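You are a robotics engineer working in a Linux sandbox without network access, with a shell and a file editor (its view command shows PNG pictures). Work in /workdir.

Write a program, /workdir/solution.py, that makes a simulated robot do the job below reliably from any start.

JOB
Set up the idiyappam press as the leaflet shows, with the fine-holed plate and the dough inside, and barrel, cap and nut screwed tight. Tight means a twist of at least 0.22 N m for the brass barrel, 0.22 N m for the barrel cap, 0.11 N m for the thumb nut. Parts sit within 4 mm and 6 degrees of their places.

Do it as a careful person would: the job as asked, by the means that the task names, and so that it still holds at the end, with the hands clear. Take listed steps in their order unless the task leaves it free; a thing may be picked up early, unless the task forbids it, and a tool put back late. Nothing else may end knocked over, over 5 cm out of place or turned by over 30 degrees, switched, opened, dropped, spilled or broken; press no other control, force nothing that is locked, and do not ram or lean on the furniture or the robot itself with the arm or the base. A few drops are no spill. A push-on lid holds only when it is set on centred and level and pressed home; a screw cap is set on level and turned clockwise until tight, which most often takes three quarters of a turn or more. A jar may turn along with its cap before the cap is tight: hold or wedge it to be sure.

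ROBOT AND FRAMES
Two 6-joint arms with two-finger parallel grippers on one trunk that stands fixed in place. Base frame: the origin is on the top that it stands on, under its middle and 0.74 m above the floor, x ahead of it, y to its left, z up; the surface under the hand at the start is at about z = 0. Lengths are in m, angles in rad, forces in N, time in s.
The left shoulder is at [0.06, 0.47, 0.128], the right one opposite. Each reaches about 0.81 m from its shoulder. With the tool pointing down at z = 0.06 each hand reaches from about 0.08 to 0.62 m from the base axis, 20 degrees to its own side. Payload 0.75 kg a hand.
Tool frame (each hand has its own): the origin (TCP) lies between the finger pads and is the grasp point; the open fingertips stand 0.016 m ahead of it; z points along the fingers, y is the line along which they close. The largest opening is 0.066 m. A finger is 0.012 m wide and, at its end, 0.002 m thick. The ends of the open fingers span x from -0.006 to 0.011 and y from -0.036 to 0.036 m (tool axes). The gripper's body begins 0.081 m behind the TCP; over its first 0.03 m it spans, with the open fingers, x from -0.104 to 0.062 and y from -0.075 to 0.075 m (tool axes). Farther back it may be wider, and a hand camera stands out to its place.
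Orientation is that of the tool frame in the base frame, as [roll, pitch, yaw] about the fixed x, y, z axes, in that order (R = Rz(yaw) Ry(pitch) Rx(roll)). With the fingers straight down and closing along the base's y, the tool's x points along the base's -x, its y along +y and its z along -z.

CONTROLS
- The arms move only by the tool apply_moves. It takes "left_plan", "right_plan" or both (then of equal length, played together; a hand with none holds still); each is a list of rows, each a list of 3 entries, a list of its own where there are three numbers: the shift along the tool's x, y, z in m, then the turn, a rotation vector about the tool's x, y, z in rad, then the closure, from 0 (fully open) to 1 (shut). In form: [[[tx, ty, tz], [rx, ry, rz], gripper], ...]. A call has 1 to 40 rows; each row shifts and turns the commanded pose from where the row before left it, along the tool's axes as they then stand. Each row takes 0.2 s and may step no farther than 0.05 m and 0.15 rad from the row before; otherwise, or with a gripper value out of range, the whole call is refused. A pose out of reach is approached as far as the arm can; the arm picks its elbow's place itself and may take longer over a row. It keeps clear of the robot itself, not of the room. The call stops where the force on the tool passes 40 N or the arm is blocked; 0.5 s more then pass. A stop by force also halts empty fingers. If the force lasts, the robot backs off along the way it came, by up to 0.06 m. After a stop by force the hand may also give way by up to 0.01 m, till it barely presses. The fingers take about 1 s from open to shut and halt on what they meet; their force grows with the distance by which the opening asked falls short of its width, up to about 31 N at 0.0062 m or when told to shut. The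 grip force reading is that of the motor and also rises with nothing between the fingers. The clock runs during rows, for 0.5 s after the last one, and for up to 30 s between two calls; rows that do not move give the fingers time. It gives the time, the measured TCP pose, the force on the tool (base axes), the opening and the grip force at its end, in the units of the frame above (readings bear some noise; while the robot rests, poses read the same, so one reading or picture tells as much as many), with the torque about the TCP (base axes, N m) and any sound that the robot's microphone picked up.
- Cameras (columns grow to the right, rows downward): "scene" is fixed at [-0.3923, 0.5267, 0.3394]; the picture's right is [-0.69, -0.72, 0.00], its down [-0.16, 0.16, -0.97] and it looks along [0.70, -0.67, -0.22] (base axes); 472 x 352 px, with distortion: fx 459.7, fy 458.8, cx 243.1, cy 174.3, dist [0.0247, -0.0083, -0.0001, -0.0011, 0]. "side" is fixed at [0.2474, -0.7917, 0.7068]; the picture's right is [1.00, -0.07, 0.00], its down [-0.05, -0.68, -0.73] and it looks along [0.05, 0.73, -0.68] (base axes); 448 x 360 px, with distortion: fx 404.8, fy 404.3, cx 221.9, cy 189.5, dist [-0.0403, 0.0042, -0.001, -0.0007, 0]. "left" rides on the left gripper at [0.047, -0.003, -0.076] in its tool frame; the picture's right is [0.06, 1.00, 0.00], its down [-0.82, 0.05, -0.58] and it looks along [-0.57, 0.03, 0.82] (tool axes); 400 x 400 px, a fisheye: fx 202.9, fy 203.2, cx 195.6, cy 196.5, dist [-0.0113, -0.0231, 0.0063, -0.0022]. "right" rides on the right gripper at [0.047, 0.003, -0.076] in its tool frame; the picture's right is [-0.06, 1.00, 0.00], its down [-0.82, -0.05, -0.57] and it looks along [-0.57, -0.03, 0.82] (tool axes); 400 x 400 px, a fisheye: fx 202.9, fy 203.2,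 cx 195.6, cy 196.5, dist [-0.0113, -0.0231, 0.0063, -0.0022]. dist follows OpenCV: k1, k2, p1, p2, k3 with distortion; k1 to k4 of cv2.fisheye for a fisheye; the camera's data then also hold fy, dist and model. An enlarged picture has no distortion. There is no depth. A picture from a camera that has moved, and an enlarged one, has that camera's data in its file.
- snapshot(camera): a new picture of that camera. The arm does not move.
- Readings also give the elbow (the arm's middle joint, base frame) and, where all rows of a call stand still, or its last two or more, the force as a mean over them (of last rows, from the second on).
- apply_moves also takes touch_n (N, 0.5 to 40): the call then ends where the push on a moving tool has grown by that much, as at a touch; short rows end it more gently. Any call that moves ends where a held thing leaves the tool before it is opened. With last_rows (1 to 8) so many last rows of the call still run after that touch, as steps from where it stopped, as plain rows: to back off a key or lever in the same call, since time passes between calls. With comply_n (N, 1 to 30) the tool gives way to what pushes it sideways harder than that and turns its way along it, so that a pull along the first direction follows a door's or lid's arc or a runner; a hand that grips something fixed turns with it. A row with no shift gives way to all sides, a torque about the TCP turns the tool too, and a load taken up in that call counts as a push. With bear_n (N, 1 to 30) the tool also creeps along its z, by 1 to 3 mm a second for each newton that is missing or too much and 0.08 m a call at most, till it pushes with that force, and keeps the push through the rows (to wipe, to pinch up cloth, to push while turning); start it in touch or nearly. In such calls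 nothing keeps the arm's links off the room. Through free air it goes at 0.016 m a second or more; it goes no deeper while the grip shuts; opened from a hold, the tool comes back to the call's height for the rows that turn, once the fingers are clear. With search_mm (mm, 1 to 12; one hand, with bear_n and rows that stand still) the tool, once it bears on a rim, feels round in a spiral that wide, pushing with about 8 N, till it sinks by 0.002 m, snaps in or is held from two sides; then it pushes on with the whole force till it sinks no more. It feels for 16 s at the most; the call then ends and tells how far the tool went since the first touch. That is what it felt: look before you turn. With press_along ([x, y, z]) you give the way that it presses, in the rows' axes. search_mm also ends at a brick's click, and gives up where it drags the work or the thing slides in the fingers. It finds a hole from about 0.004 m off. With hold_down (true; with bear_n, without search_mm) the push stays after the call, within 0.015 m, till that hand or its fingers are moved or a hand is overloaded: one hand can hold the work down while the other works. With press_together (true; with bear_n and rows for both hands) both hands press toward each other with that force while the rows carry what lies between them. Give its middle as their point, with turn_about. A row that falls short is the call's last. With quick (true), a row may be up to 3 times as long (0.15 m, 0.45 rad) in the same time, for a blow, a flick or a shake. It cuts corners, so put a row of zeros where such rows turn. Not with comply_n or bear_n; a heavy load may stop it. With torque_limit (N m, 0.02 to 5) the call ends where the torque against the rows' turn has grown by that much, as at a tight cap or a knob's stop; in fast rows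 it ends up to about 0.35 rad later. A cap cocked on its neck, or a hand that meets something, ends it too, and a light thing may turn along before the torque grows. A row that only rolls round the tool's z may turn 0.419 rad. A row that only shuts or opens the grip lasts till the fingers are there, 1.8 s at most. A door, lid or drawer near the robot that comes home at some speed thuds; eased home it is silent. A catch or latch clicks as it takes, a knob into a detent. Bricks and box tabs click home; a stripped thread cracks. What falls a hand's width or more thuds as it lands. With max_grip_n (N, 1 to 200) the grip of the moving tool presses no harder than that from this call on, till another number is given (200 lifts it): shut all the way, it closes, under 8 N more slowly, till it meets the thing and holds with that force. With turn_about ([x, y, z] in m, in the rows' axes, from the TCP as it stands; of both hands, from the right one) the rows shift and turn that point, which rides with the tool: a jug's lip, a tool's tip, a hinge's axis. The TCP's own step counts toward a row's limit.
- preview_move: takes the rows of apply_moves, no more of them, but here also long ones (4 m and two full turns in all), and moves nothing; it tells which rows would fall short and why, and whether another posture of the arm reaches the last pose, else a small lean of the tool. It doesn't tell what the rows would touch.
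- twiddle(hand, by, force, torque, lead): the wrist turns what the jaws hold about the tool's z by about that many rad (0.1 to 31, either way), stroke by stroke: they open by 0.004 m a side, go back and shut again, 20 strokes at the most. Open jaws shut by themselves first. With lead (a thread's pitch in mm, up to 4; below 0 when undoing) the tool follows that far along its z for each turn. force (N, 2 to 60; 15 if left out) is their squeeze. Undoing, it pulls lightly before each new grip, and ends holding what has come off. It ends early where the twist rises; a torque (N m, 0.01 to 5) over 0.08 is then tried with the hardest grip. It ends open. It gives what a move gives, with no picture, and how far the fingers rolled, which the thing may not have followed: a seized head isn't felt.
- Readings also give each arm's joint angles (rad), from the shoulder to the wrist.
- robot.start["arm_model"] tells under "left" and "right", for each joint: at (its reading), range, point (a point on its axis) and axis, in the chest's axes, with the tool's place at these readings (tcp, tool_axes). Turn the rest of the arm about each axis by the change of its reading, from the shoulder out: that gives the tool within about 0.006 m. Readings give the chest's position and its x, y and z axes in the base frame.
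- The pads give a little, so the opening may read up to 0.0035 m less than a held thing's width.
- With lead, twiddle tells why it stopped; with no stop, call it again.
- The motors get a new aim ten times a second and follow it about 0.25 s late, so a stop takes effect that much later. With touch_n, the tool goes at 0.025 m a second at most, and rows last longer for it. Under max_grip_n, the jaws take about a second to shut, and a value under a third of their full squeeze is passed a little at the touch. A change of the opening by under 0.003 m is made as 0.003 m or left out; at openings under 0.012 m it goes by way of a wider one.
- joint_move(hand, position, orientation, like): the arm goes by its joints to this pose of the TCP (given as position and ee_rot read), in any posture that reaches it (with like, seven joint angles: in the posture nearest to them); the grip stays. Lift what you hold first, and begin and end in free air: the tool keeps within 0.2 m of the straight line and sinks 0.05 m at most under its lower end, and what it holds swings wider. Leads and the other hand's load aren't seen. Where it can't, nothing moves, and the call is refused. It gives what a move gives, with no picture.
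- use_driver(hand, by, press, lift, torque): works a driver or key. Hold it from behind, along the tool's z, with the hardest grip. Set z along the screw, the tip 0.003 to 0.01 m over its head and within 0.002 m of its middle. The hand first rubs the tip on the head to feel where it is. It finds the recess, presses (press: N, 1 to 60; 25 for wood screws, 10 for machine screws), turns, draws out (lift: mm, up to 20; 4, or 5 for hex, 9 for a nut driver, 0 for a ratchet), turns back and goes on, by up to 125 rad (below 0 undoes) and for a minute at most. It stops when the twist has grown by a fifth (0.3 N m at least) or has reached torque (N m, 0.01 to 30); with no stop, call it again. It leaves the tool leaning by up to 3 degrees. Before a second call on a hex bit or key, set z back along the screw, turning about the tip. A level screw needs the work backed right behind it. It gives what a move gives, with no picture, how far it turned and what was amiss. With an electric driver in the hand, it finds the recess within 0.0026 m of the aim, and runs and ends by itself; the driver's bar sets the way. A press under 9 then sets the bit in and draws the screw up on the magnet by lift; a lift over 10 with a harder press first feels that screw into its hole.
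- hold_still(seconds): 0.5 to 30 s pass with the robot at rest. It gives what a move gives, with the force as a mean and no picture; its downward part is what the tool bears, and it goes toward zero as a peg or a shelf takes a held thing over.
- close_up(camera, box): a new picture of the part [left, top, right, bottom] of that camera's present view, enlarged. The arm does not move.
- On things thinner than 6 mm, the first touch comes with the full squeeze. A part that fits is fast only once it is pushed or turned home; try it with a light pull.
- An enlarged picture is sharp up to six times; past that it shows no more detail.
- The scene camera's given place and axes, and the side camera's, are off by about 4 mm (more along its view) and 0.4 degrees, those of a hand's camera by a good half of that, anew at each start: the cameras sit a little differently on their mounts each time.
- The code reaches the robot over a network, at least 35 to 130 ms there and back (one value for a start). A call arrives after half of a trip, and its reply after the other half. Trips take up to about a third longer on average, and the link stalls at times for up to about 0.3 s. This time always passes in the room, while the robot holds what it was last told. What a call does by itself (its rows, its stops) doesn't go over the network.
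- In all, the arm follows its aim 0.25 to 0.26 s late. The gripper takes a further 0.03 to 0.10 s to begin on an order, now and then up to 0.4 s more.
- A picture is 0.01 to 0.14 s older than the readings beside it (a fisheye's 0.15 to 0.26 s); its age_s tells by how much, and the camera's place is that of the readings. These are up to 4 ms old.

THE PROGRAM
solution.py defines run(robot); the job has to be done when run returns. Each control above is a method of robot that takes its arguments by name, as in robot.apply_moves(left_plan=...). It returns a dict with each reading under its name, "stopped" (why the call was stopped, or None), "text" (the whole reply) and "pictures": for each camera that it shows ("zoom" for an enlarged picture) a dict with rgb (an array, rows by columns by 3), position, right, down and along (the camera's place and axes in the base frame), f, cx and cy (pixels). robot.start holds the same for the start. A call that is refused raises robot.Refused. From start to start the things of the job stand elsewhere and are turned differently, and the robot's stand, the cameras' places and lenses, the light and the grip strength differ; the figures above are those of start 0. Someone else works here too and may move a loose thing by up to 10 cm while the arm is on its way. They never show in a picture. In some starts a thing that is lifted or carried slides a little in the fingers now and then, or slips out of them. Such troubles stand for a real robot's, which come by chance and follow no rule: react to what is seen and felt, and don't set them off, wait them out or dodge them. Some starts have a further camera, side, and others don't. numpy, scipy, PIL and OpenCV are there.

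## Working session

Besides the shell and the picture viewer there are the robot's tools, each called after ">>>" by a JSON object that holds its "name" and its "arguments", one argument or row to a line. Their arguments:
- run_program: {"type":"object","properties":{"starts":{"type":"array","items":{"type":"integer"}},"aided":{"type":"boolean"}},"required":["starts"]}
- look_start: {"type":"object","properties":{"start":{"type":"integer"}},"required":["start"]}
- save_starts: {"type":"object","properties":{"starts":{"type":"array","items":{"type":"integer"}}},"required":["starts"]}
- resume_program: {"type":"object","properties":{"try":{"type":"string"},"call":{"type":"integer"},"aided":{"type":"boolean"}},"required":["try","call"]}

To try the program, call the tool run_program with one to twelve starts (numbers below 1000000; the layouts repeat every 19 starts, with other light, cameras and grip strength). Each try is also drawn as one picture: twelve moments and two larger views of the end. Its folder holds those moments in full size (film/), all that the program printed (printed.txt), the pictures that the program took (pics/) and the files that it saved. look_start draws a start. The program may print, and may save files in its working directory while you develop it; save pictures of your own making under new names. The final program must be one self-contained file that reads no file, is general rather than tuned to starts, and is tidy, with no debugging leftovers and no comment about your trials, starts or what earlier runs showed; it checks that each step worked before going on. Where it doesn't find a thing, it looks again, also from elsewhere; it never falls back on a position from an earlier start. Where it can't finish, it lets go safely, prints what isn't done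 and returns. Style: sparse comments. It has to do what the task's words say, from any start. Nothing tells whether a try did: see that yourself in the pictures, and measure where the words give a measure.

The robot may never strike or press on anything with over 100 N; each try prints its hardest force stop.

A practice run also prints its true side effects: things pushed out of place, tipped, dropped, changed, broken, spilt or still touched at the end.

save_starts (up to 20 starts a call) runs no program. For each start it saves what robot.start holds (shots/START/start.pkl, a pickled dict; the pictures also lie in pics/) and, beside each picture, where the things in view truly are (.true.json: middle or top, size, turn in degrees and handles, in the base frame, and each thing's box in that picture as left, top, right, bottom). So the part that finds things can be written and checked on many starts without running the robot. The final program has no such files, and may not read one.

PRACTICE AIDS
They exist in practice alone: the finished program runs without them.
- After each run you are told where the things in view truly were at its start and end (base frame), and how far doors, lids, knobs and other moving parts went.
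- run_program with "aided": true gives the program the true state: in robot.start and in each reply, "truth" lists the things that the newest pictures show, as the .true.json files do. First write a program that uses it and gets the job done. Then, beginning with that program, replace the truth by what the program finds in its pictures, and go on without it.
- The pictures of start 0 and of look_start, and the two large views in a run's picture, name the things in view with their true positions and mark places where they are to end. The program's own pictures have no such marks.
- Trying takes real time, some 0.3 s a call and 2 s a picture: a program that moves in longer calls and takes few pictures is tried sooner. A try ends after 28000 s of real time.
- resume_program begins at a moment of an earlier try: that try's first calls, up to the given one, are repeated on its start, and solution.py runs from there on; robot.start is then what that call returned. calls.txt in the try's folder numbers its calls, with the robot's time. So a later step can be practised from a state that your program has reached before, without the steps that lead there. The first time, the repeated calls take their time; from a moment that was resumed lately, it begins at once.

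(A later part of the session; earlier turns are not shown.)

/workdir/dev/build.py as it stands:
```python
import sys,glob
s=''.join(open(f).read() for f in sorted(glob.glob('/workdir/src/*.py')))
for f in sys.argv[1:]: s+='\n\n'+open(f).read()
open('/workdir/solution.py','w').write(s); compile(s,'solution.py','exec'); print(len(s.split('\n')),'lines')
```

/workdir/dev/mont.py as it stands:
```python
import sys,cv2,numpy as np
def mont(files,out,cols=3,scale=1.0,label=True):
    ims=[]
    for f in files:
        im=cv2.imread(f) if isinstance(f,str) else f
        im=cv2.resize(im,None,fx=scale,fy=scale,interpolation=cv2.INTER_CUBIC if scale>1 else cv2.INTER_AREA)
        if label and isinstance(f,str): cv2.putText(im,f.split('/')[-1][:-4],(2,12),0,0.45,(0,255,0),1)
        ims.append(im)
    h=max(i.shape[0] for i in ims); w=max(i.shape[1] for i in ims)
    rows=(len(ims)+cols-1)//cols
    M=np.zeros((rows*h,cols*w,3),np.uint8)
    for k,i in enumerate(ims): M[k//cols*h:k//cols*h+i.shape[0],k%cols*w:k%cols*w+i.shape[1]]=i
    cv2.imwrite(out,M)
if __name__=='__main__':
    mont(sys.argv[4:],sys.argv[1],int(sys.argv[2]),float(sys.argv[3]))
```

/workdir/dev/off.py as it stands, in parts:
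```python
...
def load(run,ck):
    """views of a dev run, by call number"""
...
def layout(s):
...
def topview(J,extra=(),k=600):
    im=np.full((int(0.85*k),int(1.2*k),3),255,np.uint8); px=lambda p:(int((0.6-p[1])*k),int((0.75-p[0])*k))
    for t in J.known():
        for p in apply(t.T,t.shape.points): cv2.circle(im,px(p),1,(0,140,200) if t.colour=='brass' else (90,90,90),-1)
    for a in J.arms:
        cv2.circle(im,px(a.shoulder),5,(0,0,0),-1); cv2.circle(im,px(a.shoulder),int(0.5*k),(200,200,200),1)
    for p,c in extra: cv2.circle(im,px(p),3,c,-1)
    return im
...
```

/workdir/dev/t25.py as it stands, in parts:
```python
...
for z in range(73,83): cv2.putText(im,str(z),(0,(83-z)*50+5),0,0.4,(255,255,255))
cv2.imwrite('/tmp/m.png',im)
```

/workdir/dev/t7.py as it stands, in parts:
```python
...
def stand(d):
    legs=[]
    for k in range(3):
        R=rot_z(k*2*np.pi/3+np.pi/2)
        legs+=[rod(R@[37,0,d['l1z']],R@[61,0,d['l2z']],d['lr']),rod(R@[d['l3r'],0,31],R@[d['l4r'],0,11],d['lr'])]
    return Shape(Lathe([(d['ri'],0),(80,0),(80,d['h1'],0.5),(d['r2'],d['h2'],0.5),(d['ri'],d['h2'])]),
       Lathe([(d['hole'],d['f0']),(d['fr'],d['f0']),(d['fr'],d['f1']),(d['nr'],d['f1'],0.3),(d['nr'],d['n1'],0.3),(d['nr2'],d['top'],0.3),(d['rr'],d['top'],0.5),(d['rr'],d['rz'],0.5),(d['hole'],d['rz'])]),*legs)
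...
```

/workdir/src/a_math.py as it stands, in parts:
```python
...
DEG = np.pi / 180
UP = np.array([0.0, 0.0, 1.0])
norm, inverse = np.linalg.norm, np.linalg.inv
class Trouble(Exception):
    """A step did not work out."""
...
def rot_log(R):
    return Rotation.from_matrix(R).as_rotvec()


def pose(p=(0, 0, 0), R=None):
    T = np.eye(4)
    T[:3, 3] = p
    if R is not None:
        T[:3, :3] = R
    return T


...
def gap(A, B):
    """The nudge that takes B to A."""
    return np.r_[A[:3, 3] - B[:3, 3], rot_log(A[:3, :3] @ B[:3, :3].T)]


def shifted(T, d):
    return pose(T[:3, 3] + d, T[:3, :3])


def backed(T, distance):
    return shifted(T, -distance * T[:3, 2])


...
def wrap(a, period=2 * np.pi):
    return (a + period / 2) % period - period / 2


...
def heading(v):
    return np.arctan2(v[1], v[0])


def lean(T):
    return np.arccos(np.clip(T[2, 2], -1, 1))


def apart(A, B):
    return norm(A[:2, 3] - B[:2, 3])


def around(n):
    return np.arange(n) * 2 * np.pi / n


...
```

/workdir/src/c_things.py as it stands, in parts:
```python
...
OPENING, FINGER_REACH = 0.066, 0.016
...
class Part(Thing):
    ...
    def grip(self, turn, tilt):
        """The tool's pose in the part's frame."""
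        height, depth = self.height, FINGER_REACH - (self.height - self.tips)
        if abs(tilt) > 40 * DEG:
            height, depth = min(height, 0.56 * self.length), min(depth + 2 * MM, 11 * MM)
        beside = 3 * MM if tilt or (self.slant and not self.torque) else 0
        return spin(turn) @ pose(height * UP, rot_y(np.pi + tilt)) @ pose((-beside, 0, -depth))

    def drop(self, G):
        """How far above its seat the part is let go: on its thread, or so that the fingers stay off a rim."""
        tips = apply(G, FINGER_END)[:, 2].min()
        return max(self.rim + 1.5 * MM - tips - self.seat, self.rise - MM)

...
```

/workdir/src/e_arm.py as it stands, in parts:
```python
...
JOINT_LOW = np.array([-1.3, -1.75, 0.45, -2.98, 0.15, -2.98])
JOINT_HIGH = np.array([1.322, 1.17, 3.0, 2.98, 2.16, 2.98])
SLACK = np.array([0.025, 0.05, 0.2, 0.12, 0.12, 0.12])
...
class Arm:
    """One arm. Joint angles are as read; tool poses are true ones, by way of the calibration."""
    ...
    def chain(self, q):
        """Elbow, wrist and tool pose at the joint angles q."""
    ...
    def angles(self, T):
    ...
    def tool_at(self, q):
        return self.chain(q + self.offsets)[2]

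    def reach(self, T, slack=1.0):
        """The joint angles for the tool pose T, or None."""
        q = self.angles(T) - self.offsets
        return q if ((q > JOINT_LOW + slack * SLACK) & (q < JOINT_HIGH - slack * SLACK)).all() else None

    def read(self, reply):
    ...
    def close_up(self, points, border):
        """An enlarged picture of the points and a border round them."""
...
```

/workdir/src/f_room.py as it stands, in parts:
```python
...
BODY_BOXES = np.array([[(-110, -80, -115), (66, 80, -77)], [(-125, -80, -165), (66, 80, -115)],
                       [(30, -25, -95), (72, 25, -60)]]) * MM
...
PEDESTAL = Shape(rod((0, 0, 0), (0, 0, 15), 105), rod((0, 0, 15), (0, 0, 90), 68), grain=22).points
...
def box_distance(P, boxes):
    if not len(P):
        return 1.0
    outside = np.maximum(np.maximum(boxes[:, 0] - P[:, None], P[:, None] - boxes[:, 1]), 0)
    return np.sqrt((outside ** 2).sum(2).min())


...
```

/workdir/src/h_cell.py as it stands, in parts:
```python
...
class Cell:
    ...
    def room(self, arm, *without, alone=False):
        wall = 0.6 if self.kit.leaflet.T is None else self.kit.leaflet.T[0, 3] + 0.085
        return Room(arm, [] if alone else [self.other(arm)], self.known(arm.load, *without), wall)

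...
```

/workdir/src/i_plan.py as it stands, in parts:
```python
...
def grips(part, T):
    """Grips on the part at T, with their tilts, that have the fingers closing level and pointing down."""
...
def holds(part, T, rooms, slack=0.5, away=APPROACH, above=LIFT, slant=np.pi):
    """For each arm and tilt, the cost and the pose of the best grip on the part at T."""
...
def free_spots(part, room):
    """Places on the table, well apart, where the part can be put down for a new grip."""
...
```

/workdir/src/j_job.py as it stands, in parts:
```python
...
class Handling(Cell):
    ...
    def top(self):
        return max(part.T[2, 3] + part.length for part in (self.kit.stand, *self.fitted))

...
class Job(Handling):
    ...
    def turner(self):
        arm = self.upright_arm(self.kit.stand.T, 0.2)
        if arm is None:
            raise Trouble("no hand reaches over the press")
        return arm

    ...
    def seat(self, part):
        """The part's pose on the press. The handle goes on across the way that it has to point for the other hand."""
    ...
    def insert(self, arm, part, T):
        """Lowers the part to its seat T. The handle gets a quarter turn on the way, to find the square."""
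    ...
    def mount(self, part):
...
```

```bash
cd /workdir && cat > dev/kin.py <<'EOF'
"""kinematic dry run of the whole job on the saved layouts"""
import sys; sys.path.insert(0,'/workdir/dev')
exec(open('/workdir/dev/off.py').read())
OUT=[]; MING={}
def setq(a,q):
    a.q=np.array(q); a.tool=a.tool_at(a.q)
    if a.load: a.load.T=a.tool@a.in_hand
def follow(a,path,rest=0,free=True):
    J.t+=0.2*len(path)+0.7; J.n+=1
    for q in path: setq(a,q)
def play(a,steps,**k):
    J.t+=0.2*len(steps)+0.7; J.n+=1
    T=a.tool
    for S in steps: T=T@S
    q=a.angles(T)
    if abs(q[5])>3: raise Trouble('roll limit')
    setq(a,q); return False
def roll(a,angle,step,pitch=0.0,push=0.0,**k):
    J.t+=0.2*abs(angle)/step+0.7; J.n+=1
    q=a.q.copy(); q[5]+=a.sign*angle
    if abs(q[5])>2.98: raise Trouble('roll limit')
    setq(a,q)
    if 'torque_limit' in k:
        J.left-=angle*pitch/2/np.pi
        if J.left<0: a.reply={'stopped':'torque'}; return True
    return False
def open_to(a,w,rest=0): a.width=min(w,OPENING)
Arm.follow,Arm.play,Arm.roll,Arm.open_to=follow,play,roll,open_to
Arm.relax=lambda a:None
def close_on(J,arm,part): arm.width=part.width
Job.close_on=close_on; Job.look_at=lambda J,*a:True; Job.look_in_hand=lambda J,a:True
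_t=Job.tighten
def tighten(J,part): J.left=part.rise; _t(J,part)
Job.tighten=tighten
_n=next_hop
def next_hop(part,*a,**k):
    arm,G,stop=r=_n(part,*a,**k); OUT.append(f'{arm.side[0]}{round(np.arccos(np.clip(-G[2,2],-1,1))/DEG)}'+('' if stop is None else f'>({stop[0][0,3]:.2f},{stop[0][1,3]:.2f},{lean(stop[0])/DEG:.0f})')); return r
for s in map(int,sys.argv[1:]):
    J=layout(s); J.t=J.n=0; OUT.clear(); t0=time.time(); S=J.kit.stand.T
    for a in J.arms: a.width=OPENING
    try:
        for p in J.kit.parts:
            OUT.append(p.name[:4]+':'); J.mount(p)
    except Trouble as e: OUT.append('TROUBLE '+str(e))
    print(s,f'moved {apart(S,J.kit.stand.T)*1e3:.0f} t{J.t:.0f} n{J.n} cpu{time.time()-t0:.0f}',' '.join(OUT),flush=True)
EOF
(OMP_NUM_THREADS=1 python3 dev/kin.py 0 1 2 3 4 5 6 7 8 > /tmp/k1.txt 2>&1 & OMP_NUM_THREADS=1 python3 dev/kin.py 9 10 11 12 13 14 15 16 17 18 > /tmp/k2.txt 2>&1; wait); cat /tmp/k1.txt /tmp/k2.txt
```

```text
0 moved 0 t438 n167 cpu5 fine: l15 barr: l60 doug: l30 plun: r0 cap: r0 hand: r0 nut: r0
1 moved 0 t496 n187 cpu24 fine: l0 barr: l60 doug: l0 plun: l0 cap: r0>(0.37,0.00,0) l0 hand: r30>(0.42,0.07,0) l0 nut: r15>(0.38,0.06,0) l0
2 moved 0 t437 n166 cpu5 fine: l15 barr: r60 doug: l30 plun: r0 cap: r0 hand: r0 nut: r0
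3 moved 18 t527 n200 cpu23 fine: l0 barr: r45 doug: l0 plun: r30 cap: r15>(0.35,0.06,0) l0 hand: r15>(0.37,0.06,0) l0 nut: r15>(0.34,0.05,0) l0
4 moved 0 t273 n113 cpu12 fine: l0 barr: l15 doug: l0 plun: r15 cap: r15>(0.38,0.01,0) l0 hand: TROUBLE neither hand can take the handle
5 moved 0 t310 n127 cpu15 fine: l0 barr: l105>(0.20,0.14,97) l60 doug: l15 plun: r15 cap: r15>(0.25,-0.14,0) r0 hand: r0 TROUBLE the right hand cannot bring the handle over the press
6 moved 0 t452 n166 cpu5 fine: l15 barr: l60 doug: l30 plun: r0 cap: r0 hand: r0 nut: r0
7 moved 23 t476 n189 cpu18 fine: l15 barr: l90>(0.19,0.06,97) l60 doug: l15 plun: r0 cap: r15>(0.32,-0.17,0) r0 hand: r0 nut: r0
8 moved 29 t307 n127 cpu18 fine: l0 barr: l105>(0.27,0.17,97) l60 doug: l0 plun: r15 cap: r30>(0.43,0.06,0) l0 hand: TROUBLE neither hand can take the handle
9 moved 23 t519 n201 cpu22 fine: l0 barr: r60 doug: l0 plun: r15 cap: r0>(0.33,0.01,0) l0 hand: r0>(0.37,0.00,0) l0 nut: r0>(0.35,0.00,0) l0
10 moved 0 t481 n180 cpu18 fine: l15 barr: l120>(0.41,0.32,97) l60 doug: l30 plun: r30 cap: r30>(0.39,-0.30,0) r0 hand: r0 nut: r0
11 moved 0 t296 n120 cpu17 fine: l0 barr: l105>(0.20,0.17,97) l60 doug: l0 plun: r15 cap: r15>(0.36,0.05,0) l0 hand: TROUBLE neither hand can take the handle
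12 moved 0 t8 n4 cpu1 fine: l15 TROUBLE the left hand cannot bring the fine-holed plate over the press
13 moved 0 t440 n166 cpu5 fine: l0 barr: l60 doug: l15 plun: r0 cap: r0 hand: r0 nut: r0
14 moved 33 t162 n66 cpu3 fine: l0 barr: l60 doug: l0 plun: r15 TROUBLE the right hand cannot bring the plunger over the press
15 moved 0 t316 n128 cpu20 fine: l15 barr: l60 doug: l15 plun: r0 cap: r15>(0.32,-0.19,0) r0 hand: r0 nut: TROUBLE neither hand can take the nut
16 moved 18 t143 n54 cpu3 fine: l15 barr: l60 doug: l15 TROUBLE the left hand cannot bring the dough over the press
17 moved 0 t157 n61 cpu2 fine: l0 barr: r45 doug: l0 plun: r30 TROUBLE the right hand cannot bring the plunger over the press
18 moved 75 t166 n61 cpu8 fine: l15 barr: l90>(0.22,0.14,97) r45 doug: l30 TROUBLE the left hand cannot bring the dough over the press
```

```bash
cd /workdir && cat > dev/t40.py <<'EOF'
src=open('/workdir/dev/kin.py').read(); exec(src[:src.index('for s in map(int')])
for s in map(int,sys.argv[1:]):
    J=layout(s); J.t=J.n=0; OUT.clear()
    for a in J.arms: a.width=OPENING
    try:
        for p in J.kit.parts: J.mount(p)
    except Trouble as e:
        print('==',s,e,'stand',J.kit.stand.T[:2,3],'turner',J.turner().side,'dist',[round(apart(J.kit.stand.T,pose(a.shoulder)),3) for a in J.arms])
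        rooms=[J.room(arm,p,alone=True) for arm in J.arms]
        T=shifted(J.seat(p),(p.drop(p.grip(0,0))+0.003)*UP)
        goals=holds(p,T,rooms,0.3,p.away,J.top()+0.012-T[2,3],p.slant)
        print(' seat yaw',heading(T[:,0])/DEG,'goals',{(a.side,round(t/DEG)):round(c,1) for (a,t),(c,G) in goals.items()})
        for (a,t),(c,G) in goals.items(): print('   q',a.side,round(t/DEG),a.reach(T@G,0))
        if not any(a.load for a in J.arms):
            print(' at',p.T[:3,3],heading(p.T[:,0])/DEG,{(a.side,round(t/DEG)):round(c,1) for (a,t),(c,G) in holds(p,p.T,rooms).items()})
            print(' spots',np.array(free_spots(p,rooms[0])).round(2).tolist())
EOF
python3 dev/t40.py 4 5 8 11 12 14 15 16 17 18
```

```text
== 4 neither hand can take the handle stand [0.23 0.03] turner left dist [np.float64(0.472), np.float64(0.53)]
 seat yaw -155.00000000000003 goals {('left', 0): np.float64(0.5)}
   q left 0 [ 1.19  0.41  1.02  0.    1.71 -1.51]
 at [ 0.19 -0.24  0.  ] -150.0 {('right', 0): np.float64(0.7), ('right', 15): np.float64(1.1), ('right', -15): np.float64(1.4), ('right', 30): np.float64(1.6), ('right', -30): np.float64(2.3), ('right', -45): np.float64(3.1)}
 spots [[0.32, -0.15], [0.2, -0.17], [0.26, -0.18], [0.1, 0.18], [0.14, -0.2], [0.15, 0.22], [0.31, -0.22], [0.22, -0.23], [0.16, -0.26], [0.27, -0.27], [0.1, -0.25], [0.21, -0.3], [0.32, -0.31], [0.26, -0.34], [0.1, 0.26], [0.38, -0.34]]
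== 5 the right hand cannot bring the handle over the press stand [0.19 0.01] turner left dist [np.float64(0.479), np.float64(0.495)]
 seat yaw -144.99999999999997 goals {('left', 0): np.float64(1.2), ('right', 0): np.float64(1.7)}
   q left 0 [ 1.3   0.45  0.96  0.    1.73 -1.23]
   q right 0 [ 1.31  0.52  0.84 -0.    1.78  0.7 ]
== 8 neither hand can take the handle stand [0.26 0.03] turner left dist [np.float64(0.479), np.float64(0.543)]
 seat yaw -150.00000000000003 goals {('left', 0): np.float64(0.5)}
   q left 0 [ 1.14  0.44  0.97  0.    1.73 -1.48]
 at [ 0.21 -0.33  0.  ] -32.0 {('right', 0): np.float64(0.9), ('right', 15): np.float64(1.2), ('right', -15): np.float64(1.3), ('right', 30): np.float64(1.7), ('right', -30): np.float64(1.9), ('right', -45): np.float64(2.7)}
 spots [[0.13, -0.12], [0.1, 0.16], [0.21, -0.16], [0.11, -0.18], [0.16, 0.21], [0.17, -0.21], [0.1, 0.22], [0.1, -0.24], [0.39, -0.11], [0.22, -0.25], [0.22, 0.23], [0.23, -0.31], [0.16, -0.27], [0.46, -0.34], [0.15, 0.27], [0.28, -0.15]]
== 11 neither hand can take the handle stand [0.2  0.04] turner left dist [np.float64(0.452), np.float64(0.529)]
 seat yaw -144.99999999999997 goals {('left', 0): np.float64(0.6)}
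   q left 0 [ 1.26  0.33  1.15  0.    1.66 -1.27]
 at [ 0.33 -0.18  0.  ] -3.0 {('right', 0): np.float64(0.6), ('right', 15): np.float64(1.0), ('right', -15): np.float64(1.1), ('right', -30): np.float64(1.7), ('right', 30): np.float64(1.6), ('right', -45): np.float64(2.4)}
 spots [[0.1, -0.17], [0.34, -0.21], [0.13, -0.23], [0.29, -0.25], [0.39, -0.26], [0.19, -0.26], [0.45, -0.27], [0.34, -0.3], [0.25, -0.3], [0.4, -0.32], [0.46, -0.33], [0.34, -0.09], [0.1, 0.2], [0.35, -0.15], [0.11, -0.11], [0.35, -0.03]]
== 12 the left hand cannot bring the fine-holed plate over the press stand [ 0.26 -0.1 ] turner right dist [np.float64(0.605), np.float64(0.418)]
 seat yaw 0.0 goals {('left', -15): np.float64(1.2), ('left', 15): np.float64(1.3), ('right', 0): np.float64(0.4), ('right', -15): np.float64(0.8), ('right', 15): np.float64(0.8)}
   q left -15 [ 1.21  0.8   0.8   0.1   1.3  -0.38]
   q left 15 [1.18 0.81 0.79 0.16 1.34 2.47]
   q right 0 [ 1.07  0.28  1.66 -0.    1.2   0.81]
   q right -15 [ 0.95  0.29  1.67  0.28  1.22 -1.77]
   q right 15 [0.94 0.29 1.67 0.28 1.22 1.36]
== 14 the right hand cannot bring the plunger over the press stand [0.28 0.04] turner left dist [np.float64(0.478), np.float64(0.56)]
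 seat yaw 0.0 goals {('left', 0): np.float64(0.3), ('left', -15): np.float64(0.4), ('left', 15): np.float64(0.5), ('left', -30): np.float64(0.8), ('left', 30): np.float64(0.9), ('right', -15): np.float64(0.8), ('right', -30): np.float64(0.9), ('right', 15): np.float64(0.9), ('right', 30): np.float64(1.0)}
   q left 0 [ 1.09  0.42  1.08 -0.    1.64  1.87]
   q left -15 [ 1.07  0.24  1.38  0.06  1.27 -0.25]
   q left 15 [1.01 0.27 1.34 0.2  1.35 2.29]
   q left -30 [ 0.98  0.12  1.61  0.34  0.99 -0.72]
   q left 30 [0.92 0.17 1.56 0.46 1.12 2.09]
   q right -15 [ 1.15  0.57  0.86  0.04  1.45 -0.15]
   q right -30 [ 1.14  0.35  1.28  0.1   1.   -0.2 ]
   q right 15 [1.1  0.61 0.8  0.17 1.54 2.42]
   q right 30 [1.03 0.43 1.16 0.4  1.19 2.26]
== 15 neither hand can take the nut stand [ 0.19 -0.03] turner right dist [np.float64(0.517), np.float64(0.457)]
 seat yaw 0.0 goals {('right', 0): np.float64(1.0)}
   q right 0 [ 1.29  0.36  1.03  0.    1.75 -0.02]
 at [-0.01 -0.36  0.  ] 56.0 {}
 spots [[0.33, 0.0], [0.33, -0.07], [0.34, 0.06], [0.1, 0.09], [0.16, 0.12], [0.33, -0.13], [0.27, -0.15], [0.1, -0.15], [0.11, 0.16], [0.18, -0.18], [0.17, 0.18], [0.32, -0.19], [0.38, 0.19], [0.46, 0.19], [0.25, -0.21], [0.12, -0.21]]
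== 16 the left hand cannot bring the dough over the press stand [ 0.31 -0.06] turner right dist [np.float64(0.588), np.float64(0.479)]
 seat yaw 0.0 goals {('left', -30): np.float64(1.4), ('left', -15): np.float64(1.4), ('left', 30): np.float64(1.5), ('left', 15): np.float64(1.6), ('right', 0): np.float64(0.5), ('right', -15): np.float64(0.8), ('right', 15): np.float64(0.8), ('right', -30): np.float64(1.3), ('right', 30): np.float64(1.3)}
   q left -30 [ 1.04  0.51  1.15  0.3   1.04 -0.62]
   q left -15 [ 1.14  0.7   0.76 -0.02  1.43  0.09]
   q left 30 [1.   0.57 1.07 0.41 1.17 2.21]
   q left 15 [1.09 0.7  0.76 0.12 1.45 2.66]
   q right 0 [ 1.03  0.43  1.2   0.    1.52 -1.85]
   q right -15 [ 1.02  0.25  1.49  0.01  1.14 -0.03]
   q right 15 [0.93 0.3  1.43 0.22 1.26 2.19]
   q right -30 [ 0.89  0.16  1.69  0.41  0.92 -0.87]
   q right 30 [0.83 0.22 1.62 0.5  1.06 1.95]
== 17 the right hand cannot bring the plunger over the press stand [0.33 0.07] turner left dist [np.float64(0.485), np.float64(0.604)]
 seat yaw 0.0 goals {('left', 0): np.float64(0.3), ('left', -15): np.float64(0.4), ('left', 15): np.float64(0.5), ('left', -30): np.float64(0.8), ('left', 30): np.float64(0.9), ('right', -30): np.float64(1.0), ('right', 30): np.float64(1.2)}
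   q left 0 [ 0.98  0.45  1.04  0.    1.65 -1.9 ]
   q left -15 [ 0.97  0.26  1.35  0.02  1.27 -0.08]
   q left 15 [0.88 0.31 1.28 0.22 1.4  2.17]
   q left -30 [ 0.83  0.16  1.55  0.4   1.06 -0.87]
   q left 30 [0.78 0.23 1.48 0.48 1.2  1.97]
   q right -30 [ 1.11  0.53  1.   -0.04  1.09  0.08]
   q right 30 [1.01 0.57 0.94 0.29 1.19 2.53]
== 18 the left hand cannot bring the dough over the press stand [ 0.35 -0.09] turner right dist [np.float64(0.629), np.float64(0.48)]
 seat yaw 0.0 goals {('left', -30): np.float64(1.6), ('left', 30): np.float64(1.8), ('right', 0): np.float64(0.5), ('right', -15): np.float64(0.8), ('right', 15): np.float64(0.8), ('right', -30): np.float64(1.3), ('right', 30): np.float64(1.3)}
   q left -30 [ 1.1   0.64  0.93 -0.03  1.05  0.06]
   q left 30 [1.   0.68 0.86 0.3  1.16 2.51]
   q right 0 [ 0.93  0.43  1.19  0.    1.52 -1.69]
   q right -15 [ 0.94  0.25  1.48 -0.04  1.15  0.16]
   q right 15 [ 1.02  0.32  1.39 -0.23  1.3  -2.07]
   q right -30 [ 0.82  0.13  1.72  0.32  0.84 -0.65]
   q right 30 [0.72 0.25 1.57 0.52 1.13 1.85]
```

```bash
cd /workdir && cat > dev/t41.py <<'EOF'
exec(open('/workdir/dev/off.py').read())
ims=[]
for s in map(int,sys.argv[1:]):
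    J=layout(s); im=topview(J,k=420); cv2.putText(im,str(s),(5,20),0,0.7,(0,0,255),2); ims.append(im)
mont(ims,'/tmp/m.png',3)
EOF
python3 dev/t41.py 4 8 11 14 17 15
```

```text
(no output)
```

View /tmp/m.png

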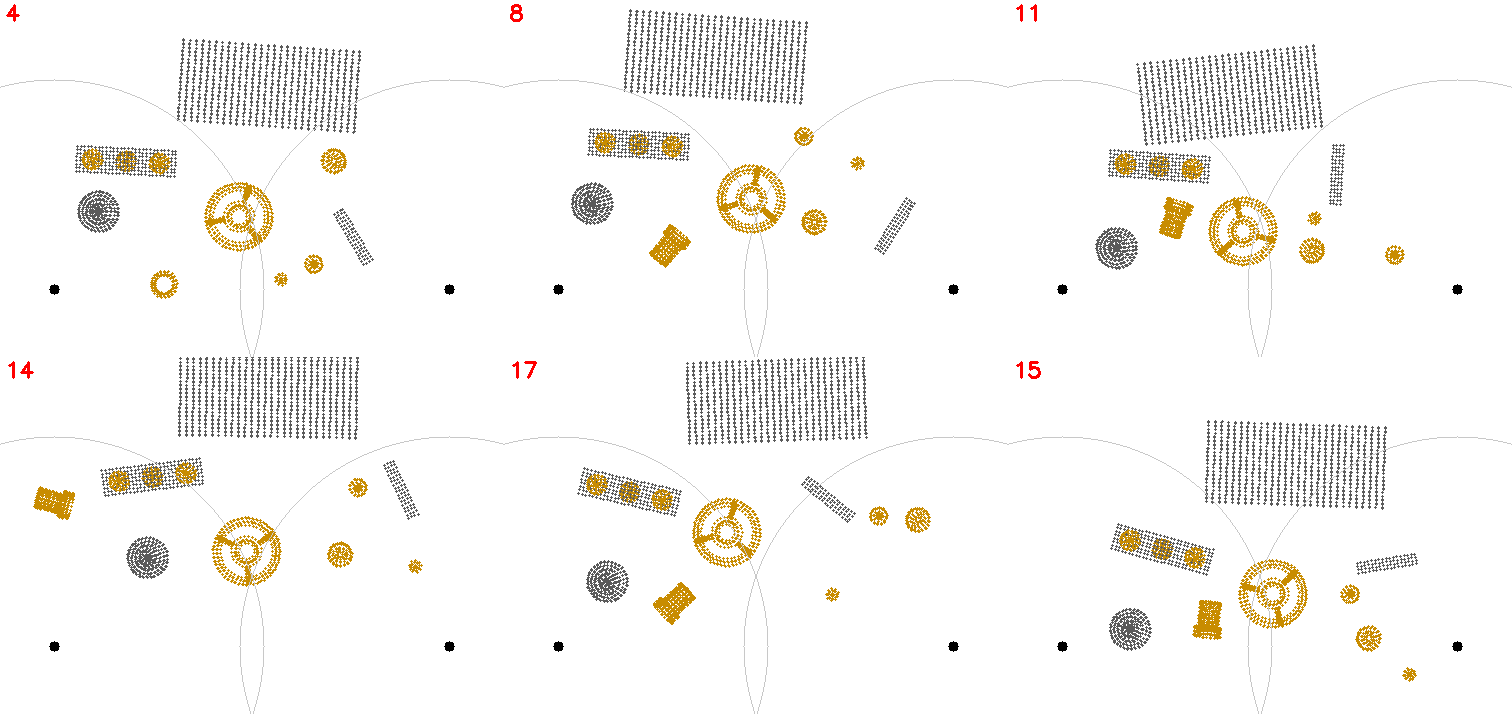

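```bash
cd /workdir && cat > dev/t42.py <<'EOF'
exec(open('/workdir/dev/off.py').read())
st=pickle.load(open('/workdir/shots/15/start.pkl','rb'))
for j in st['arm_model']['right']['joints'] if 'joints' in st['arm_model']['right'] else st['arm_model']['right']: print(j)
J=layout(15); p=J.kit.nut; arm=J.arms[1]; room=J.room(arm,p,alone=True); print(p.T[:3,3])
for tilt,G in grips(p,p.T):
    tool=p.T@G; q=arm.reach(tool,0)
    if q is not None:
        print(round(tilt/DEG),round(heading(tool[:,2])/DEG),q,'slack',(np.minimum(q-JOINT_LOW,JOINT_HIGH-q)/SLACK).min().round(1),[None if (r:=arm.reach(S,0)) is None else np.abs(r-q).max().round(2) for S in (backed(tool,.06),shifted(tool,.04*UP))],'gap %.1f'%(room.gap(q,p.opening)*1e3))
EOF
python3 dev/t42.py | sed 's/np.float64//g' | head -70
```

```text
at
range
point
axis
slides
tcp
tool_axes
[-0.01 -0.36  0.  ]
-45 161 [ 0.74 -0.28  3.    0.8   1.04 -2.71] slack 0.0 [(0.35), (0.3)] gap 0.0
-30 161 [ 1.2  -0.61  2.98  0.68  0.92 -2.07] slack 0.1 [(0.43), (0.24)] gap 0.0
-45 176 [ 0.91 -0.16  2.89  0.74  1.06 -2.75] slack 0.6 [(0.29), (0.24)] gap 0.0
-30 176 [ 1.24 -0.46  2.9   0.63  0.95 -2.28] slack 0.5 [(0.36), (0.23)] gap 0.0
-45 -169 [ 1.07 -0.08  2.79  0.65  1.1  -2.77] slack 1.1 [(0.26), (0.21)] gap 0.0
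-30 -169 [ 1.31 -0.35  2.83  0.57  0.99 -2.42] slack 0.4 [(0.31), (0.22)] gap 0.0
-60 -154 [ 1.11  0.25  2.61  0.58  1.28 -2.96] slack 0.2 [(0.2), (0.18)] gap -15.8
-45 -154 [ 1.22 -0.01  2.69  0.56  1.15 -2.8 ] slack 1.5 [(0.24), (0.18)] gap 0.0
-60 -139 [ 1.28  0.29  2.51  0.49  1.35 -2.96] slack 0.2 [(0.2), (0.16)] gap -15.8
30 161 [ 1.14 -0.59  2.98  0.67  0.93  1.01] slack 0.1 [(0.42), (0.25)] gap 0.0
45 161 [ 0.7  -0.23  2.99  0.79  1.02  0.38] slack 0.0 [(0.34), (0.3)] gap -9.2
60 161 [0.46 0.19 2.93 0.79 1.06 0.01] slack 0.3 [(0.29), (0.33)] gap -45.4
30 176 [ 1.19 -0.43  2.9   0.63  0.95  0.82] slack 0.5 [(0.35), (0.23)] gap 0.0
45 176 [ 0.88 -0.13  2.88  0.73  1.05  0.36] slack 0.6 [(0.29), (0.25)] gap -9.2
60 176 [0.71 0.21 2.82 0.74 1.13 0.09] slack 0.9 [(0.23), (0.26)] gap -45.4
30 -169 [ 1.28 -0.32  2.82  0.56  0.98  0.69] slack 0.9 [(0.31), (0.22)] gap 0.0
45 -169 [ 1.05 -0.05  2.78  0.65  1.09  0.35] slack 1.1 [(0.26), (0.21)] gap -9.2
60 -169 [0.92 0.24 2.7  0.66 1.2  0.14] slack 1.5 [(0.21), (0.21)] gap -45.4
45 -154 [1.2  0.02 2.68 0.56 1.14 0.32] slack 1.6 [(0.24), (0.18)] gap -9.2
60 -154 [1.1  0.28 2.6  0.58 1.27 0.17] slack 2.0 [(0.2), (0.18)] gap -45.4
60 -139 [1.27 0.31 2.5  0.49 1.33 0.18] slack 2.1 [(0.2), (0.16)] gap -45.4
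```

```bash
cd /workdir && cat > dev/t42.py <<'EOF'
exec(open('/workdir/dev/off.py').read())
st=pickle.load(open('/workdir/shots/15/start.pkl','rb'))
print(st['arm_model']['right']['range'])
J=layout(15); p=J.kit.nut; arm=J.arms[1]; room=J.room(arm,*J.kit.parts,alone=True); print(p.T[:3,3]*1e3)
for turn in around(72):
  for tilt in np.arange(-50,51,5)*DEG:
    G=p.grip(turn,tilt); tool=p.T@G; q=arm.reach(tool,0.2)
    if q is not None:
        P=(PEDESTAL+arm.shoulder*[1,1,0]-tool[:3,3])@tool[:3,:3]
        g=room.gap(q,p.opening)
        if g>0: print(round(tilt/DEG),round(heading(tool[:,2])/DEG),q,'slack',(np.minimum(q-JOINT_LOW,JOINT_HIGH-q)/SLACK).min().round(1),'gap %.1f'%(g*1e3),'ped %.1f'%(box_distance(P,BODY_BOXES)*1e3))
EOF
python3 dev/t42.py | sed 's/np.float64//g' | head -50; python3 dev/mont.py /tmp/m.png 2 1.5 shots/15/pics/000_s*.png
```

```text
[[-3.05433, 3.05433], [-1.81514, 1.22173], [0.0, 0.0], [0.03491, 3.10669], [-3.05433, 3.05433], [-1.8326, 2.19911], [-3.05433, 3.05433]]
[  -6.  -356.     0.5]
```

```bash
cd /workdir && for r in 006_start0 007_start0 008_start0 009_start0 009_start8; do echo "=== $r"; tail -n 32 runs/$r/solution.py | cut -c1-220; echo ---; head -c 2500 runs/$r/printed.txt; done 2>&1 | head -190
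```

```text
=== 006_start0
import sys; sys.path.insert(0,'/workdir/dev')
from kin0 import *
def run(robot):
    h='right'; a=Arm0(robot,h)
    def P(az,r,z,roll=0): return pose(shoulder(h)*[1,1,0]+[r*np.cos(az),r*np.sin(az),z],rz(az)@ry(np.pi)@rz(roll))
    def prev(Ts):
        c=a.cmd; rows=a.rows(Ts); a.cmd=c
        return robot.preview_move(right_plan=rows)['text'][:260]
    a.joint(P(1.2,0.3,0.2))
    for r,z in((0.3,0.2),(0.2,0.15),(0.4,0.12),(0.3,0.05),(0.42,0.06)):
        for az in (1.3,1.4,1.6,1.9):
            print(r,z,az,prev([P(1.2,r,z)]+[P(x,r,z) for x in np.arange(1.3,az+0.01,0.1)]))
    for az in (1.4,1.6,2.0):
        T=P(az,0.3,0.2)
        try:
            r=robot.joint_move(hand=h,position=T[:3,3].tolist(),orientation=Rot.from_matrix(T[:3,:3]).as_euler('xyz').tolist()); print(az,r['right_joint angles'],r['stopped'],r['time_s'])
            a.cmd=T; print(prev([P(az+0.05,0.3,0.1)]))
        except robot.Refused as e: print(az,'refused',e)
---
0.3 0.2 1.3 every row is in reach
0.3 0.2 1.4 right hand would fall short: row 3 (row 3: the arm would meet the robot's body; short by 0.019 m and 0.07 rad; no clear posture reaches the last pose from here; it does with the tool turned by [-0.157, 0.209, 0.0] rad about the base axes)
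0.3 0.2 1.6 right hand would fall short: row 3, 4, 5 (row 3: the arm would meet the robot's body; short by 0.019 m and 0.07 rad; no clear posture reaches the last pose from here; it does with the tool turned by [-0.017, 0.524, 0.0] rad about the base axes)
0.3 0.2 1.9 right hand would fall short: row 3, 4, 5, 6, 7, 8 (row 3: the arm would meet the robot's body; short by 0.019 m and 0.07 rad; no clear posture reaches the last pose from here)
0.2 0.15 1.3 every row is in reach
0.2 0.15 1.4 right hand would fall short: row 3 (row 3: the arm would meet the robot's body; short by 0.012 m and 0.07 rad; no clear posture reaches the last pose from here; it does with the tool turned by [-0.157, 0.209, 0.0] rad about the base axes)
0.2 0.15 1.6 right hand would fall short: row 3, 4, 5 (row 3: the arm would meet the robot's body; short by 0.012 m and 0.07 rad; no clear posture reaches the last pose from here; it does with the tool turned by [-0.017, 0.524, 0.0] rad about the base axes)
0.2 0.15 1.9 right hand would fall short: row 3, 4, 5, 6, 7, 8 (row 3: the arm would meet the robot's body; short by 0.012 m and 0.07 rad; no clear posture reaches the last pose from here)
0.4 0.12 1.3 every row is in reach
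0.4 0.12 1.4 right hand would fall short: row 3 (row 3: the arm would meet the robot's body; short by 0.024 m and 0.052 rad; no clear posture reaches the last pose from here; it does with the tool turned by [-0.157, 0.209, 0.0] rad about the base axes)
0.4 0.12 1.6 right hand would fall short: row 3, 4, 5 (row 3: the arm would meet the robot's body; short by 0.024 m and 0.052 rad; no clear posture reaches the last pose from here)
0.4 0.12 1.9 right hand would fall short: row 3, 4, 5, 6, 7, 8 (row 3: the arm would meet the robot's body; short by 0.024 m and 0.052 rad; no clear posture reaches the last pose from here)
0.3 0.05 1.3 every row is in reach
0.3 0.05 1.4 right hand would fall short: row 3 (row 3: the arm would meet the robot's body; short by 0.017 m and 0.052 rad; no clear posture reaches the last pose from here; it does with the tool turned by [-0.157, 0.209, 0.0] rad about the base axes)
0.3 0.05 1.6 right hand would fall short: row 3, 4, 5 (row 3: the arm would meet the robo=== 007_start0
    finally: robot.save()
def go(robot):
    tr={t['name']:t for t in robot.start['truth']}
    A={h:Arm0(robot,h) for h in SG}
    park={h:pose([0.3,-0.5*SG[h],0.24],ry(np.pi)) for h in SG}
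    M={h:inv(readT(robot.start,h))@camT(robot.start['pictures'][h]) for h in SG}
    for h in SG: A[h].joint(park[h])
    for h in SG:
        a=A[h]; a.joint(pose([0.3,-0.6*SG[h],0.10],ry(np.pi+0.4)))
        for g in (0,0.3,0.6,0.85,0):
            a.g=g; a.play([a.cmd]*5); w=a.r[h+'_gripper_width']
            robot.close_up(camera=h,box=[0,0,400,400])
            robot.close_up(camera=h,box=[100,130,300,330])
            for s in(-1,1): robot.close_up(camera=h,box=[int(196+s*w*1000-30),150,int(196+s*w*1000+30),210])
        a.joint(park[h])
    for h,names in(('right',[('press stand',0.06,0.045),('barrel cap',0.012,0.04),('brass plunger',0.05,0.06),('brass plunger',0.09,0.02),('cross handle',0.008,0.075),('cross handle',0.008,0.02),('thumb nut',0.01,0.025)]
        a=A[h]; pic=robot.start['pictures'][h]
        for name,z,rad in names:
            c=np.r_[tr[name]['centre'][:2],z]; az=np.arctan2(*(c-shoulder(h))[1::-1]); n=0
            for yaw,tilt,dist in((0,0,0.1),(2.1,0.25,0.11),(-2.1,0.25,0.11),(1.0,0.6,0.12),(-1.0,0.6,0.12),(0,0.8,0.14),(0,-0.7,0.14),(3.0,-0.5,0.12)):
                R=rz(az+yaw*(tilt>0))@ry(np.pi-tilt)@rz(0 if tilt>0 else yaw)
                dist=max(dist,rad*1.3)
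                T=pose(c-R@[0.035,0,dist-0.04],R); 
                T[2,3]=max(T[2,3],0.125 if name in('brass plunger','barrel cap','press stand') else 0.085)
                q=ik(h,T)
                if q is None or abs(q[0])>1.28 or q[4]>2.1 or q[4]<0.2 or q[2]<0.3 or abs(q[5])>2.95 or T[0,3]>0.5: continue
                up=lambda T:pose(np.r_[T[:2,3],max(T[2,3],0.16)],T[:3,:3])
                if ik(h,up(T)) is None: continue
                a.line(up(a.cmd)); a.joint(up(T)); a.line(T,still=2); n+=1
                robot.close_up(camera=h,box=box_for(pic,readT(a.r,h)@M[h],c,rad+0.008)); robot.log[-1][1]['name']=name
            print(name,n)
        a.line(up(a.cmd)); a.joint(park[h])
---
press stand 5
barrel cap 7
brass plunger 7
brass plunger 7
cross handle 5
cross handle 5
thumb nut 0
fine-holed plate 5
dough roll 6
brass barrel 4
plate rest 5
=== 008_start0
def run(robot):
    robot=Log(robot); rec=[]
    try: go(robot,rec)
    finally: robot.save(); pickle.dump(rec,open('rec.pkl','wb'))
def go(robot,rec):
    rng=np.random.default_rng(0)
    A={h:Arm0(robot,h) for h in SG}
    park={h:pose([0.3,-0.5*SG[h],0.24],ry(np.pi)) for h in SG}
    for h in SG: A[h].joint(park[h])
    h='right'; a=A[h]
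    for p in ([0.3,-0.4,0.2],[0.3,-0.2,0.2],[0.25,-0.08,0.22],[0.25,-0.01,0.2]):
        T=pose(p,ry(np.pi)); a.joint(T); q0=ik(h,T); q=q0.copy()
        for i in range(22):
            q=q0+rng.normal(size=6)*0.025 if i%2==0 else q+rng.normal(size=6)*0.004
            a.line(fk(h,q),still=int(i%4==0)*2); rec.append((h,q.copy(),{k:v for k,v in a.r.items() if k!='pictures'}))
    a.joint(park[h]); T=pose([0.36,-0.52,0.04],ry(np.pi)); a.line(T)
    def show(t,r): print(t,r['stopped'],readT(r,h)[:3,3]*1e3,r[h+'_ft_force'],r[h+'_moment'],r['time_s']); print('   ',[l for l in r['text'].split('\n') if not l.startswith(('left','right_','chest','time'))])
    Z=[[0,0,0],[0,0,0],0]
    show('pre',a.r)
    show('touch',robot.apply_moves(right_plan=[[[0,0,0.004],[0,0,0],0]]*10,touch_n=4))
    show('still',robot.apply_moves(right_plan=[Z]*3))
    show('up',robot.apply_moves(right_plan=[[[0,0,-0.01],[0,0,0],0]]))
    show('bear',robot.apply_moves(right_plan=[Z]*10,bear_n=6))
    show('still',robot.apply_moves(right_plan=[Z]*3))
    show('bear',robot.apply_moves(right_plan=[Z]*10,bear_n=10,hold_down=True))
    show('still',robot.hold_still(seconds=1))
    show('up',robot.apply_moves(right_plan=[[[0,0,-0.02],[0,0,0],0]]))
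    show('jm',robot.joint_move(hand=h,position=[0.36,-0.52,0.04],orientation=[np.pi,0,np.pi]))
    show('still',robot.apply_moves(right_plan=[Z]*3))
    show('jm',robot.joint_move(hand=h,position=[0.36,-0.52,0.042],orientation=[np.pi,0,np.pi]))
    print(robot.preview_move(right_plan=[[[0,0,-0.1],[0,0,0],0]])['text'])
    print(robot.start['arm_model']['right'])
---
pre None [ 360.7 -516.5   42.4] [1.2, -0.4, 2.0] [-0.02, 0.11, 0.05] 98.5
    ["right joints allow a turn about the tool's z of: [3.142, -2.793]"]
touch stopped in row 9 (right hand): the force on the tool changed by as much as was asked; the commanded pose now lies on the row's line, as far along as the tool got [ 361.4 -516.6   16.4] [0.8, 0.5, 2.1] [-0.17, -0.16, 0.07] 100.8
    ["right joints allow a turn about the tool's z of: [3.142, -2.793]", "stopped in row 9 (right hand): the force on the tool changed by as much as was asked; the commanded pose now lies on the row's line, as far along as the tool got"]
still None [ 360.9 -516.5   16.4] [1.7, 0.0, -0.3] [-0.1, -0.16, 0.06] 102.0
    ["right joints allow a turn about the tool's z of: [3.142, -2.793]"]
up None [ 356.  -515.6   20.4] [0.8, 0.1, -4.4] [-0.08, -0.17, 0.01] 102.8
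    ["right joints allow a turn about the tool's z of: [3.142, -2.793]"]
bear None [ 360.4 -516.6   16.3] [0.2, 1.4, 3.7] [-0.25, -0.15, 0.03] 105.4
    ["right joints allow a turn about the tool's z of: [3.142, -2.793]"]
still None [ 360.4 -516.5   16.4] [0.3, 1.1, 1.6] [-0.12, -0.18, 0.04] 106.5
    ["right joints allow a turn about the tool's z of: [3.142, -2.793]"]
bear None [ 360.7 -516.7   16.2] [-5.3, 0.7, 17.7] [-0.51, 0.38, -0.14] 109.1
    ["right joints allow a turn about the tool's z of: [3.142, -2.793]"]
still None [ 360.7 -516.7   16.2] [-3.0, 1.9, 10.5] [-0.35, 0.04, -0.06] 110.7
    []
up None [ 355.4 -515.5   25.2] [0.0, -0.1, -4.1] [-0.02, -0.16, 0.01] 111.4
    ["right joints allow a turn about the tool's z of: [3.142, -2.793]"]
jm None [ 354.2 -517.8   31. ] [1.2, 1.2, -3.8] [-0.02, -0.16, -0.05] 112.2
    []
still None [ 354.3 -517.9   31.2] [1.0, 0.3, -3.3] [-0.01, -0.22, -0.04] 113.4
    ["right joints allow a turn about the tool's z of: [3.142, -2.793]"]
jm None [ 354.4 -518.1   32.4] [0.3, 0.4, -3.7] [0.06, -0.17, -0.04] 114.2
    []
every row is in reach
{'at': [0.86289, 0.03316, 0.0, 1.29486, 0.00087, 1.82788, 0.85905], 'range': [[-3.05433, 3.05433], [-1.81514, 1.22173], [0.0, 0.0], [0.03491, 3.10669], [-3.05433, 3.05433], [-1.8326, 2.19911], [-3.05433, 3.05433]], 'point': [[0.06, -0.47, -0.048], [0.06, -0.47, 0.0], [0.06, -0.47, 0.0], [0.1052, -0.4172, 0.2979], [0.2314, -0.2697, 0.346], [0.2945, -0.196, 0.37], [0.2935, -0.1971, 0.2653]], 'axis': [[0.0, 0.0, 1.0], [-0.7597, 0.6503, 0.0], [0.0, 0.0, 0.0], [-0.7597, 0.6503, 0.0], [0.6312, 0.7374, 0.2404], [-0.7598, 0.6501, 0.0009], [-0.0099, -0.0102, -0.=== 009_start0
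import sys; sys.path.insert(0,'/workdir/dev')
from kin0 import *
np.set_printoptions(suppress=True,linewidth=200,precision=2)
def run(robot):
    robot=Log(robot); rec=[]
    try: go(robot,rec)
    finally: robot.save(); pickle.dump(rec,open('rec.pkl','wb'))
def go(robot,rec):
    rng=np.random.default_rng(0)
    A={h:Arm0(robot,h) for h in SG}
    park={h:pose([0.3,-0.55*SG[h],0.24],ry(np.pi)) for h in SG}
    for h in SG: A[h].joint(park[h])
    for h in SG:
        a=A[h]; s=SG[h]
        a.r=robot.joint_move(hand=h,position=park[h][:3,3].tolist(),orientation=[np.pi,0,np.pi]); a.cmd=park[h]
        for p,t in (([0.3,-0.6,0.06],0),([0.42,-0.6,0.07],0),([0.3,-0.6,0.15],0),([0.3,-0.2,0.2],0),([0.25,-0.08,0.16],0),([0.25,-0.01,0.2],0),([0.27,0.08,0.22],0.7),([0.27,-0.1,0.22],1.2)):
            p=np.array(p)*[1,s,1]; az=np.arctan2(*(p-shoulder(h))[1::-1])
            T=pose(p,rz(az)@ry(np.pi-t)); a.joint(T); q=ik(h,T)
            d=rng.choice([-1,1],6)
            for k,st in enumerate((0.03,0.002,0.002,0.002,0.002,-0.05,-0.002,-0.002,-0.002,-0.002,0.045)):
                q=q+d*st
                a.line(fk(h,q)); rec.append((h,q.copy(),{k:v for k,v in a.r.items() if k!='pictures'},np.sign(d*st),k))
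        a.joint(park[h])
---
time_s: 87.4
left_position: [0.2749, 0.1052, 0.2196]
left_ee_rot: [-3.023, 1.199, 2.224]
left_ft_force: [2.7, 1.0, -1.7]
left_moment: [0.19, -0.04, -0.09]
left_gripper_width: 0.0659
left_grip_force: 0.3
left_joint angles: [1.033, -0.286, 0.0, 2.346, 3.042, 0.119, -3.002]
left_elbow: [0.046, 0.4939, 0.433]
left hand out of reach, approached as far as the arm can: row 2 (row 2: joint 4, 6 at its end (1 is at the shoulder); short by 0.018 m and 0.07 rad)
right_position: [0.298, -0.5497, 0.2391]
right_ee_rot: [3.124, -0.005, 3.136]
right_ft_force: [0.4, 0.8, -1.2]
right_moment: [0.01, 0.01, -0.01]
right_gripper_width: 0.0659
right_grip_force: 0.0
right_joint angles: [-0.337, -0.349, 0.0, 1.892, 0.016, 1.609, -0.332]
right_elbow: [0.0159, -0.4546, 0.43]
left joints allow a turn about the tool's z of: [0.0, -6.109]
chest position: [0.0001, -0.0001, 0.1279]
chest axes: [[1.0, 0.0, 0.0], [0.0, 1.0, 0.0], [0.0, 0.0, 1.0]]
time_s: 97.5
left_position: [0.3104, 0.1172, 0.2384]
left_ee_rot: [-2.384, 1.178, 2.972]
left_ft_force: [-0.1, -0.5, -2.5]
left_moment: [0.08, 0.11, 0.03]
left_gripper_width: 0.0659
```

View /tmp/m.png

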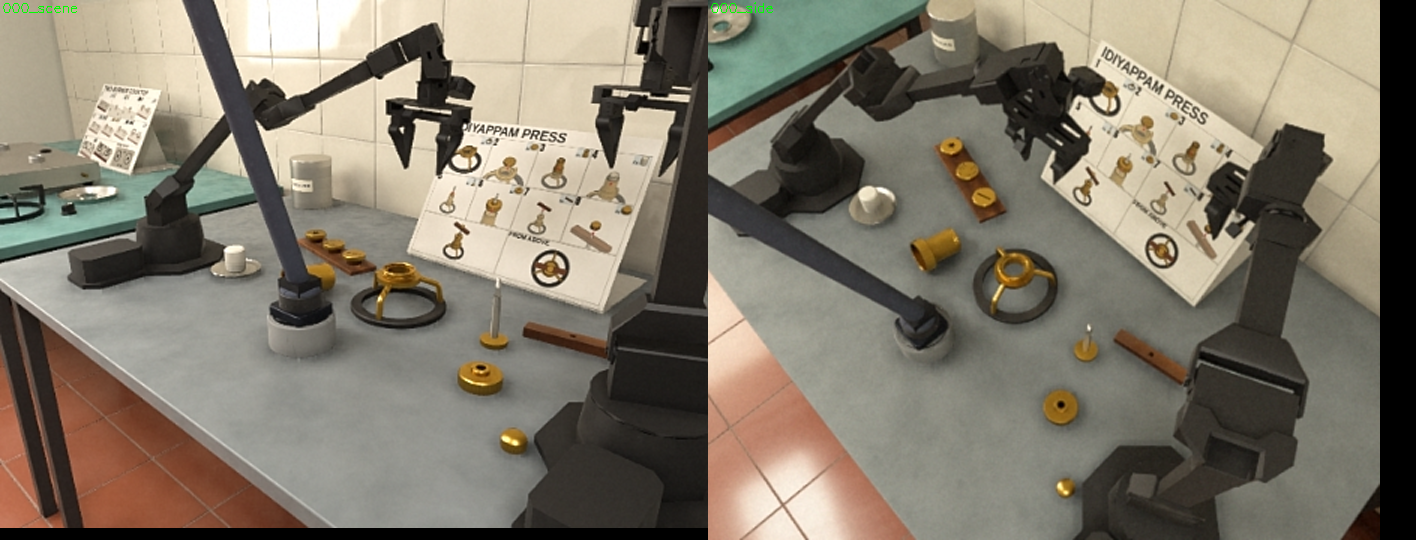

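```bash
cd /workdir && cat > dev/o_t.py <<'EOF'
def go(J):
    arm=J.arms[1]; p=J.kit.nut; p.T=pose((-0.006,-0.356,0))
    for sgn in (1,-1):
        C=[]
        for hd in (165,175,185,195,205,215):
            for tilt in (25,30,35,40,45,50):
                for turn in around(72):
                    tool=p.T@p.grip(turn,sgn*tilt*DEG)
                    if abs(wrap(heading(tool[:,2])-hd*DEG))<0.01:
                        q=arm.angles(tool)
                        if q[0]<1.32 and q[2]<3.09 and abs(q[5])<3.04: C.append((hd,tilt,tool,q))
        q=np.mean([c[3] for c in C],0); T=backed(arm.chain(q)[2],0.09)
        arm.read(RB.joint_move(hand='right',position=T[:3,3].tolist(),like=np.insert(arm.angles(T),2,0).tolist(),orientation=Rotation.from_matrix(T[:3,:3]).as_euler('xyz').tolist()))
        for hd,tilt,tool,q in C:
            aims=[T,backed(tool,0.07),tool]
            rows=[[S[:3,3].tolist(),rot_log(S[:3,:3]).tolist(),0.25] for S in (inverse(A)@B for A,B in zip(aims,aims[1:]))]
            print(sgn*tilt,hd,q,RB.preview_move(right_plan=rows)['text'][:130].replace('right hand would fall short:','').replace("the arm would meet the robot's body",'BODY'))
        RB.close_up(camera='scene',box=[250,100,472,350])
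EOF
python3 dev/build.py dev/o_dev.py dev/o_t.py
```

```text
1838 lines
```

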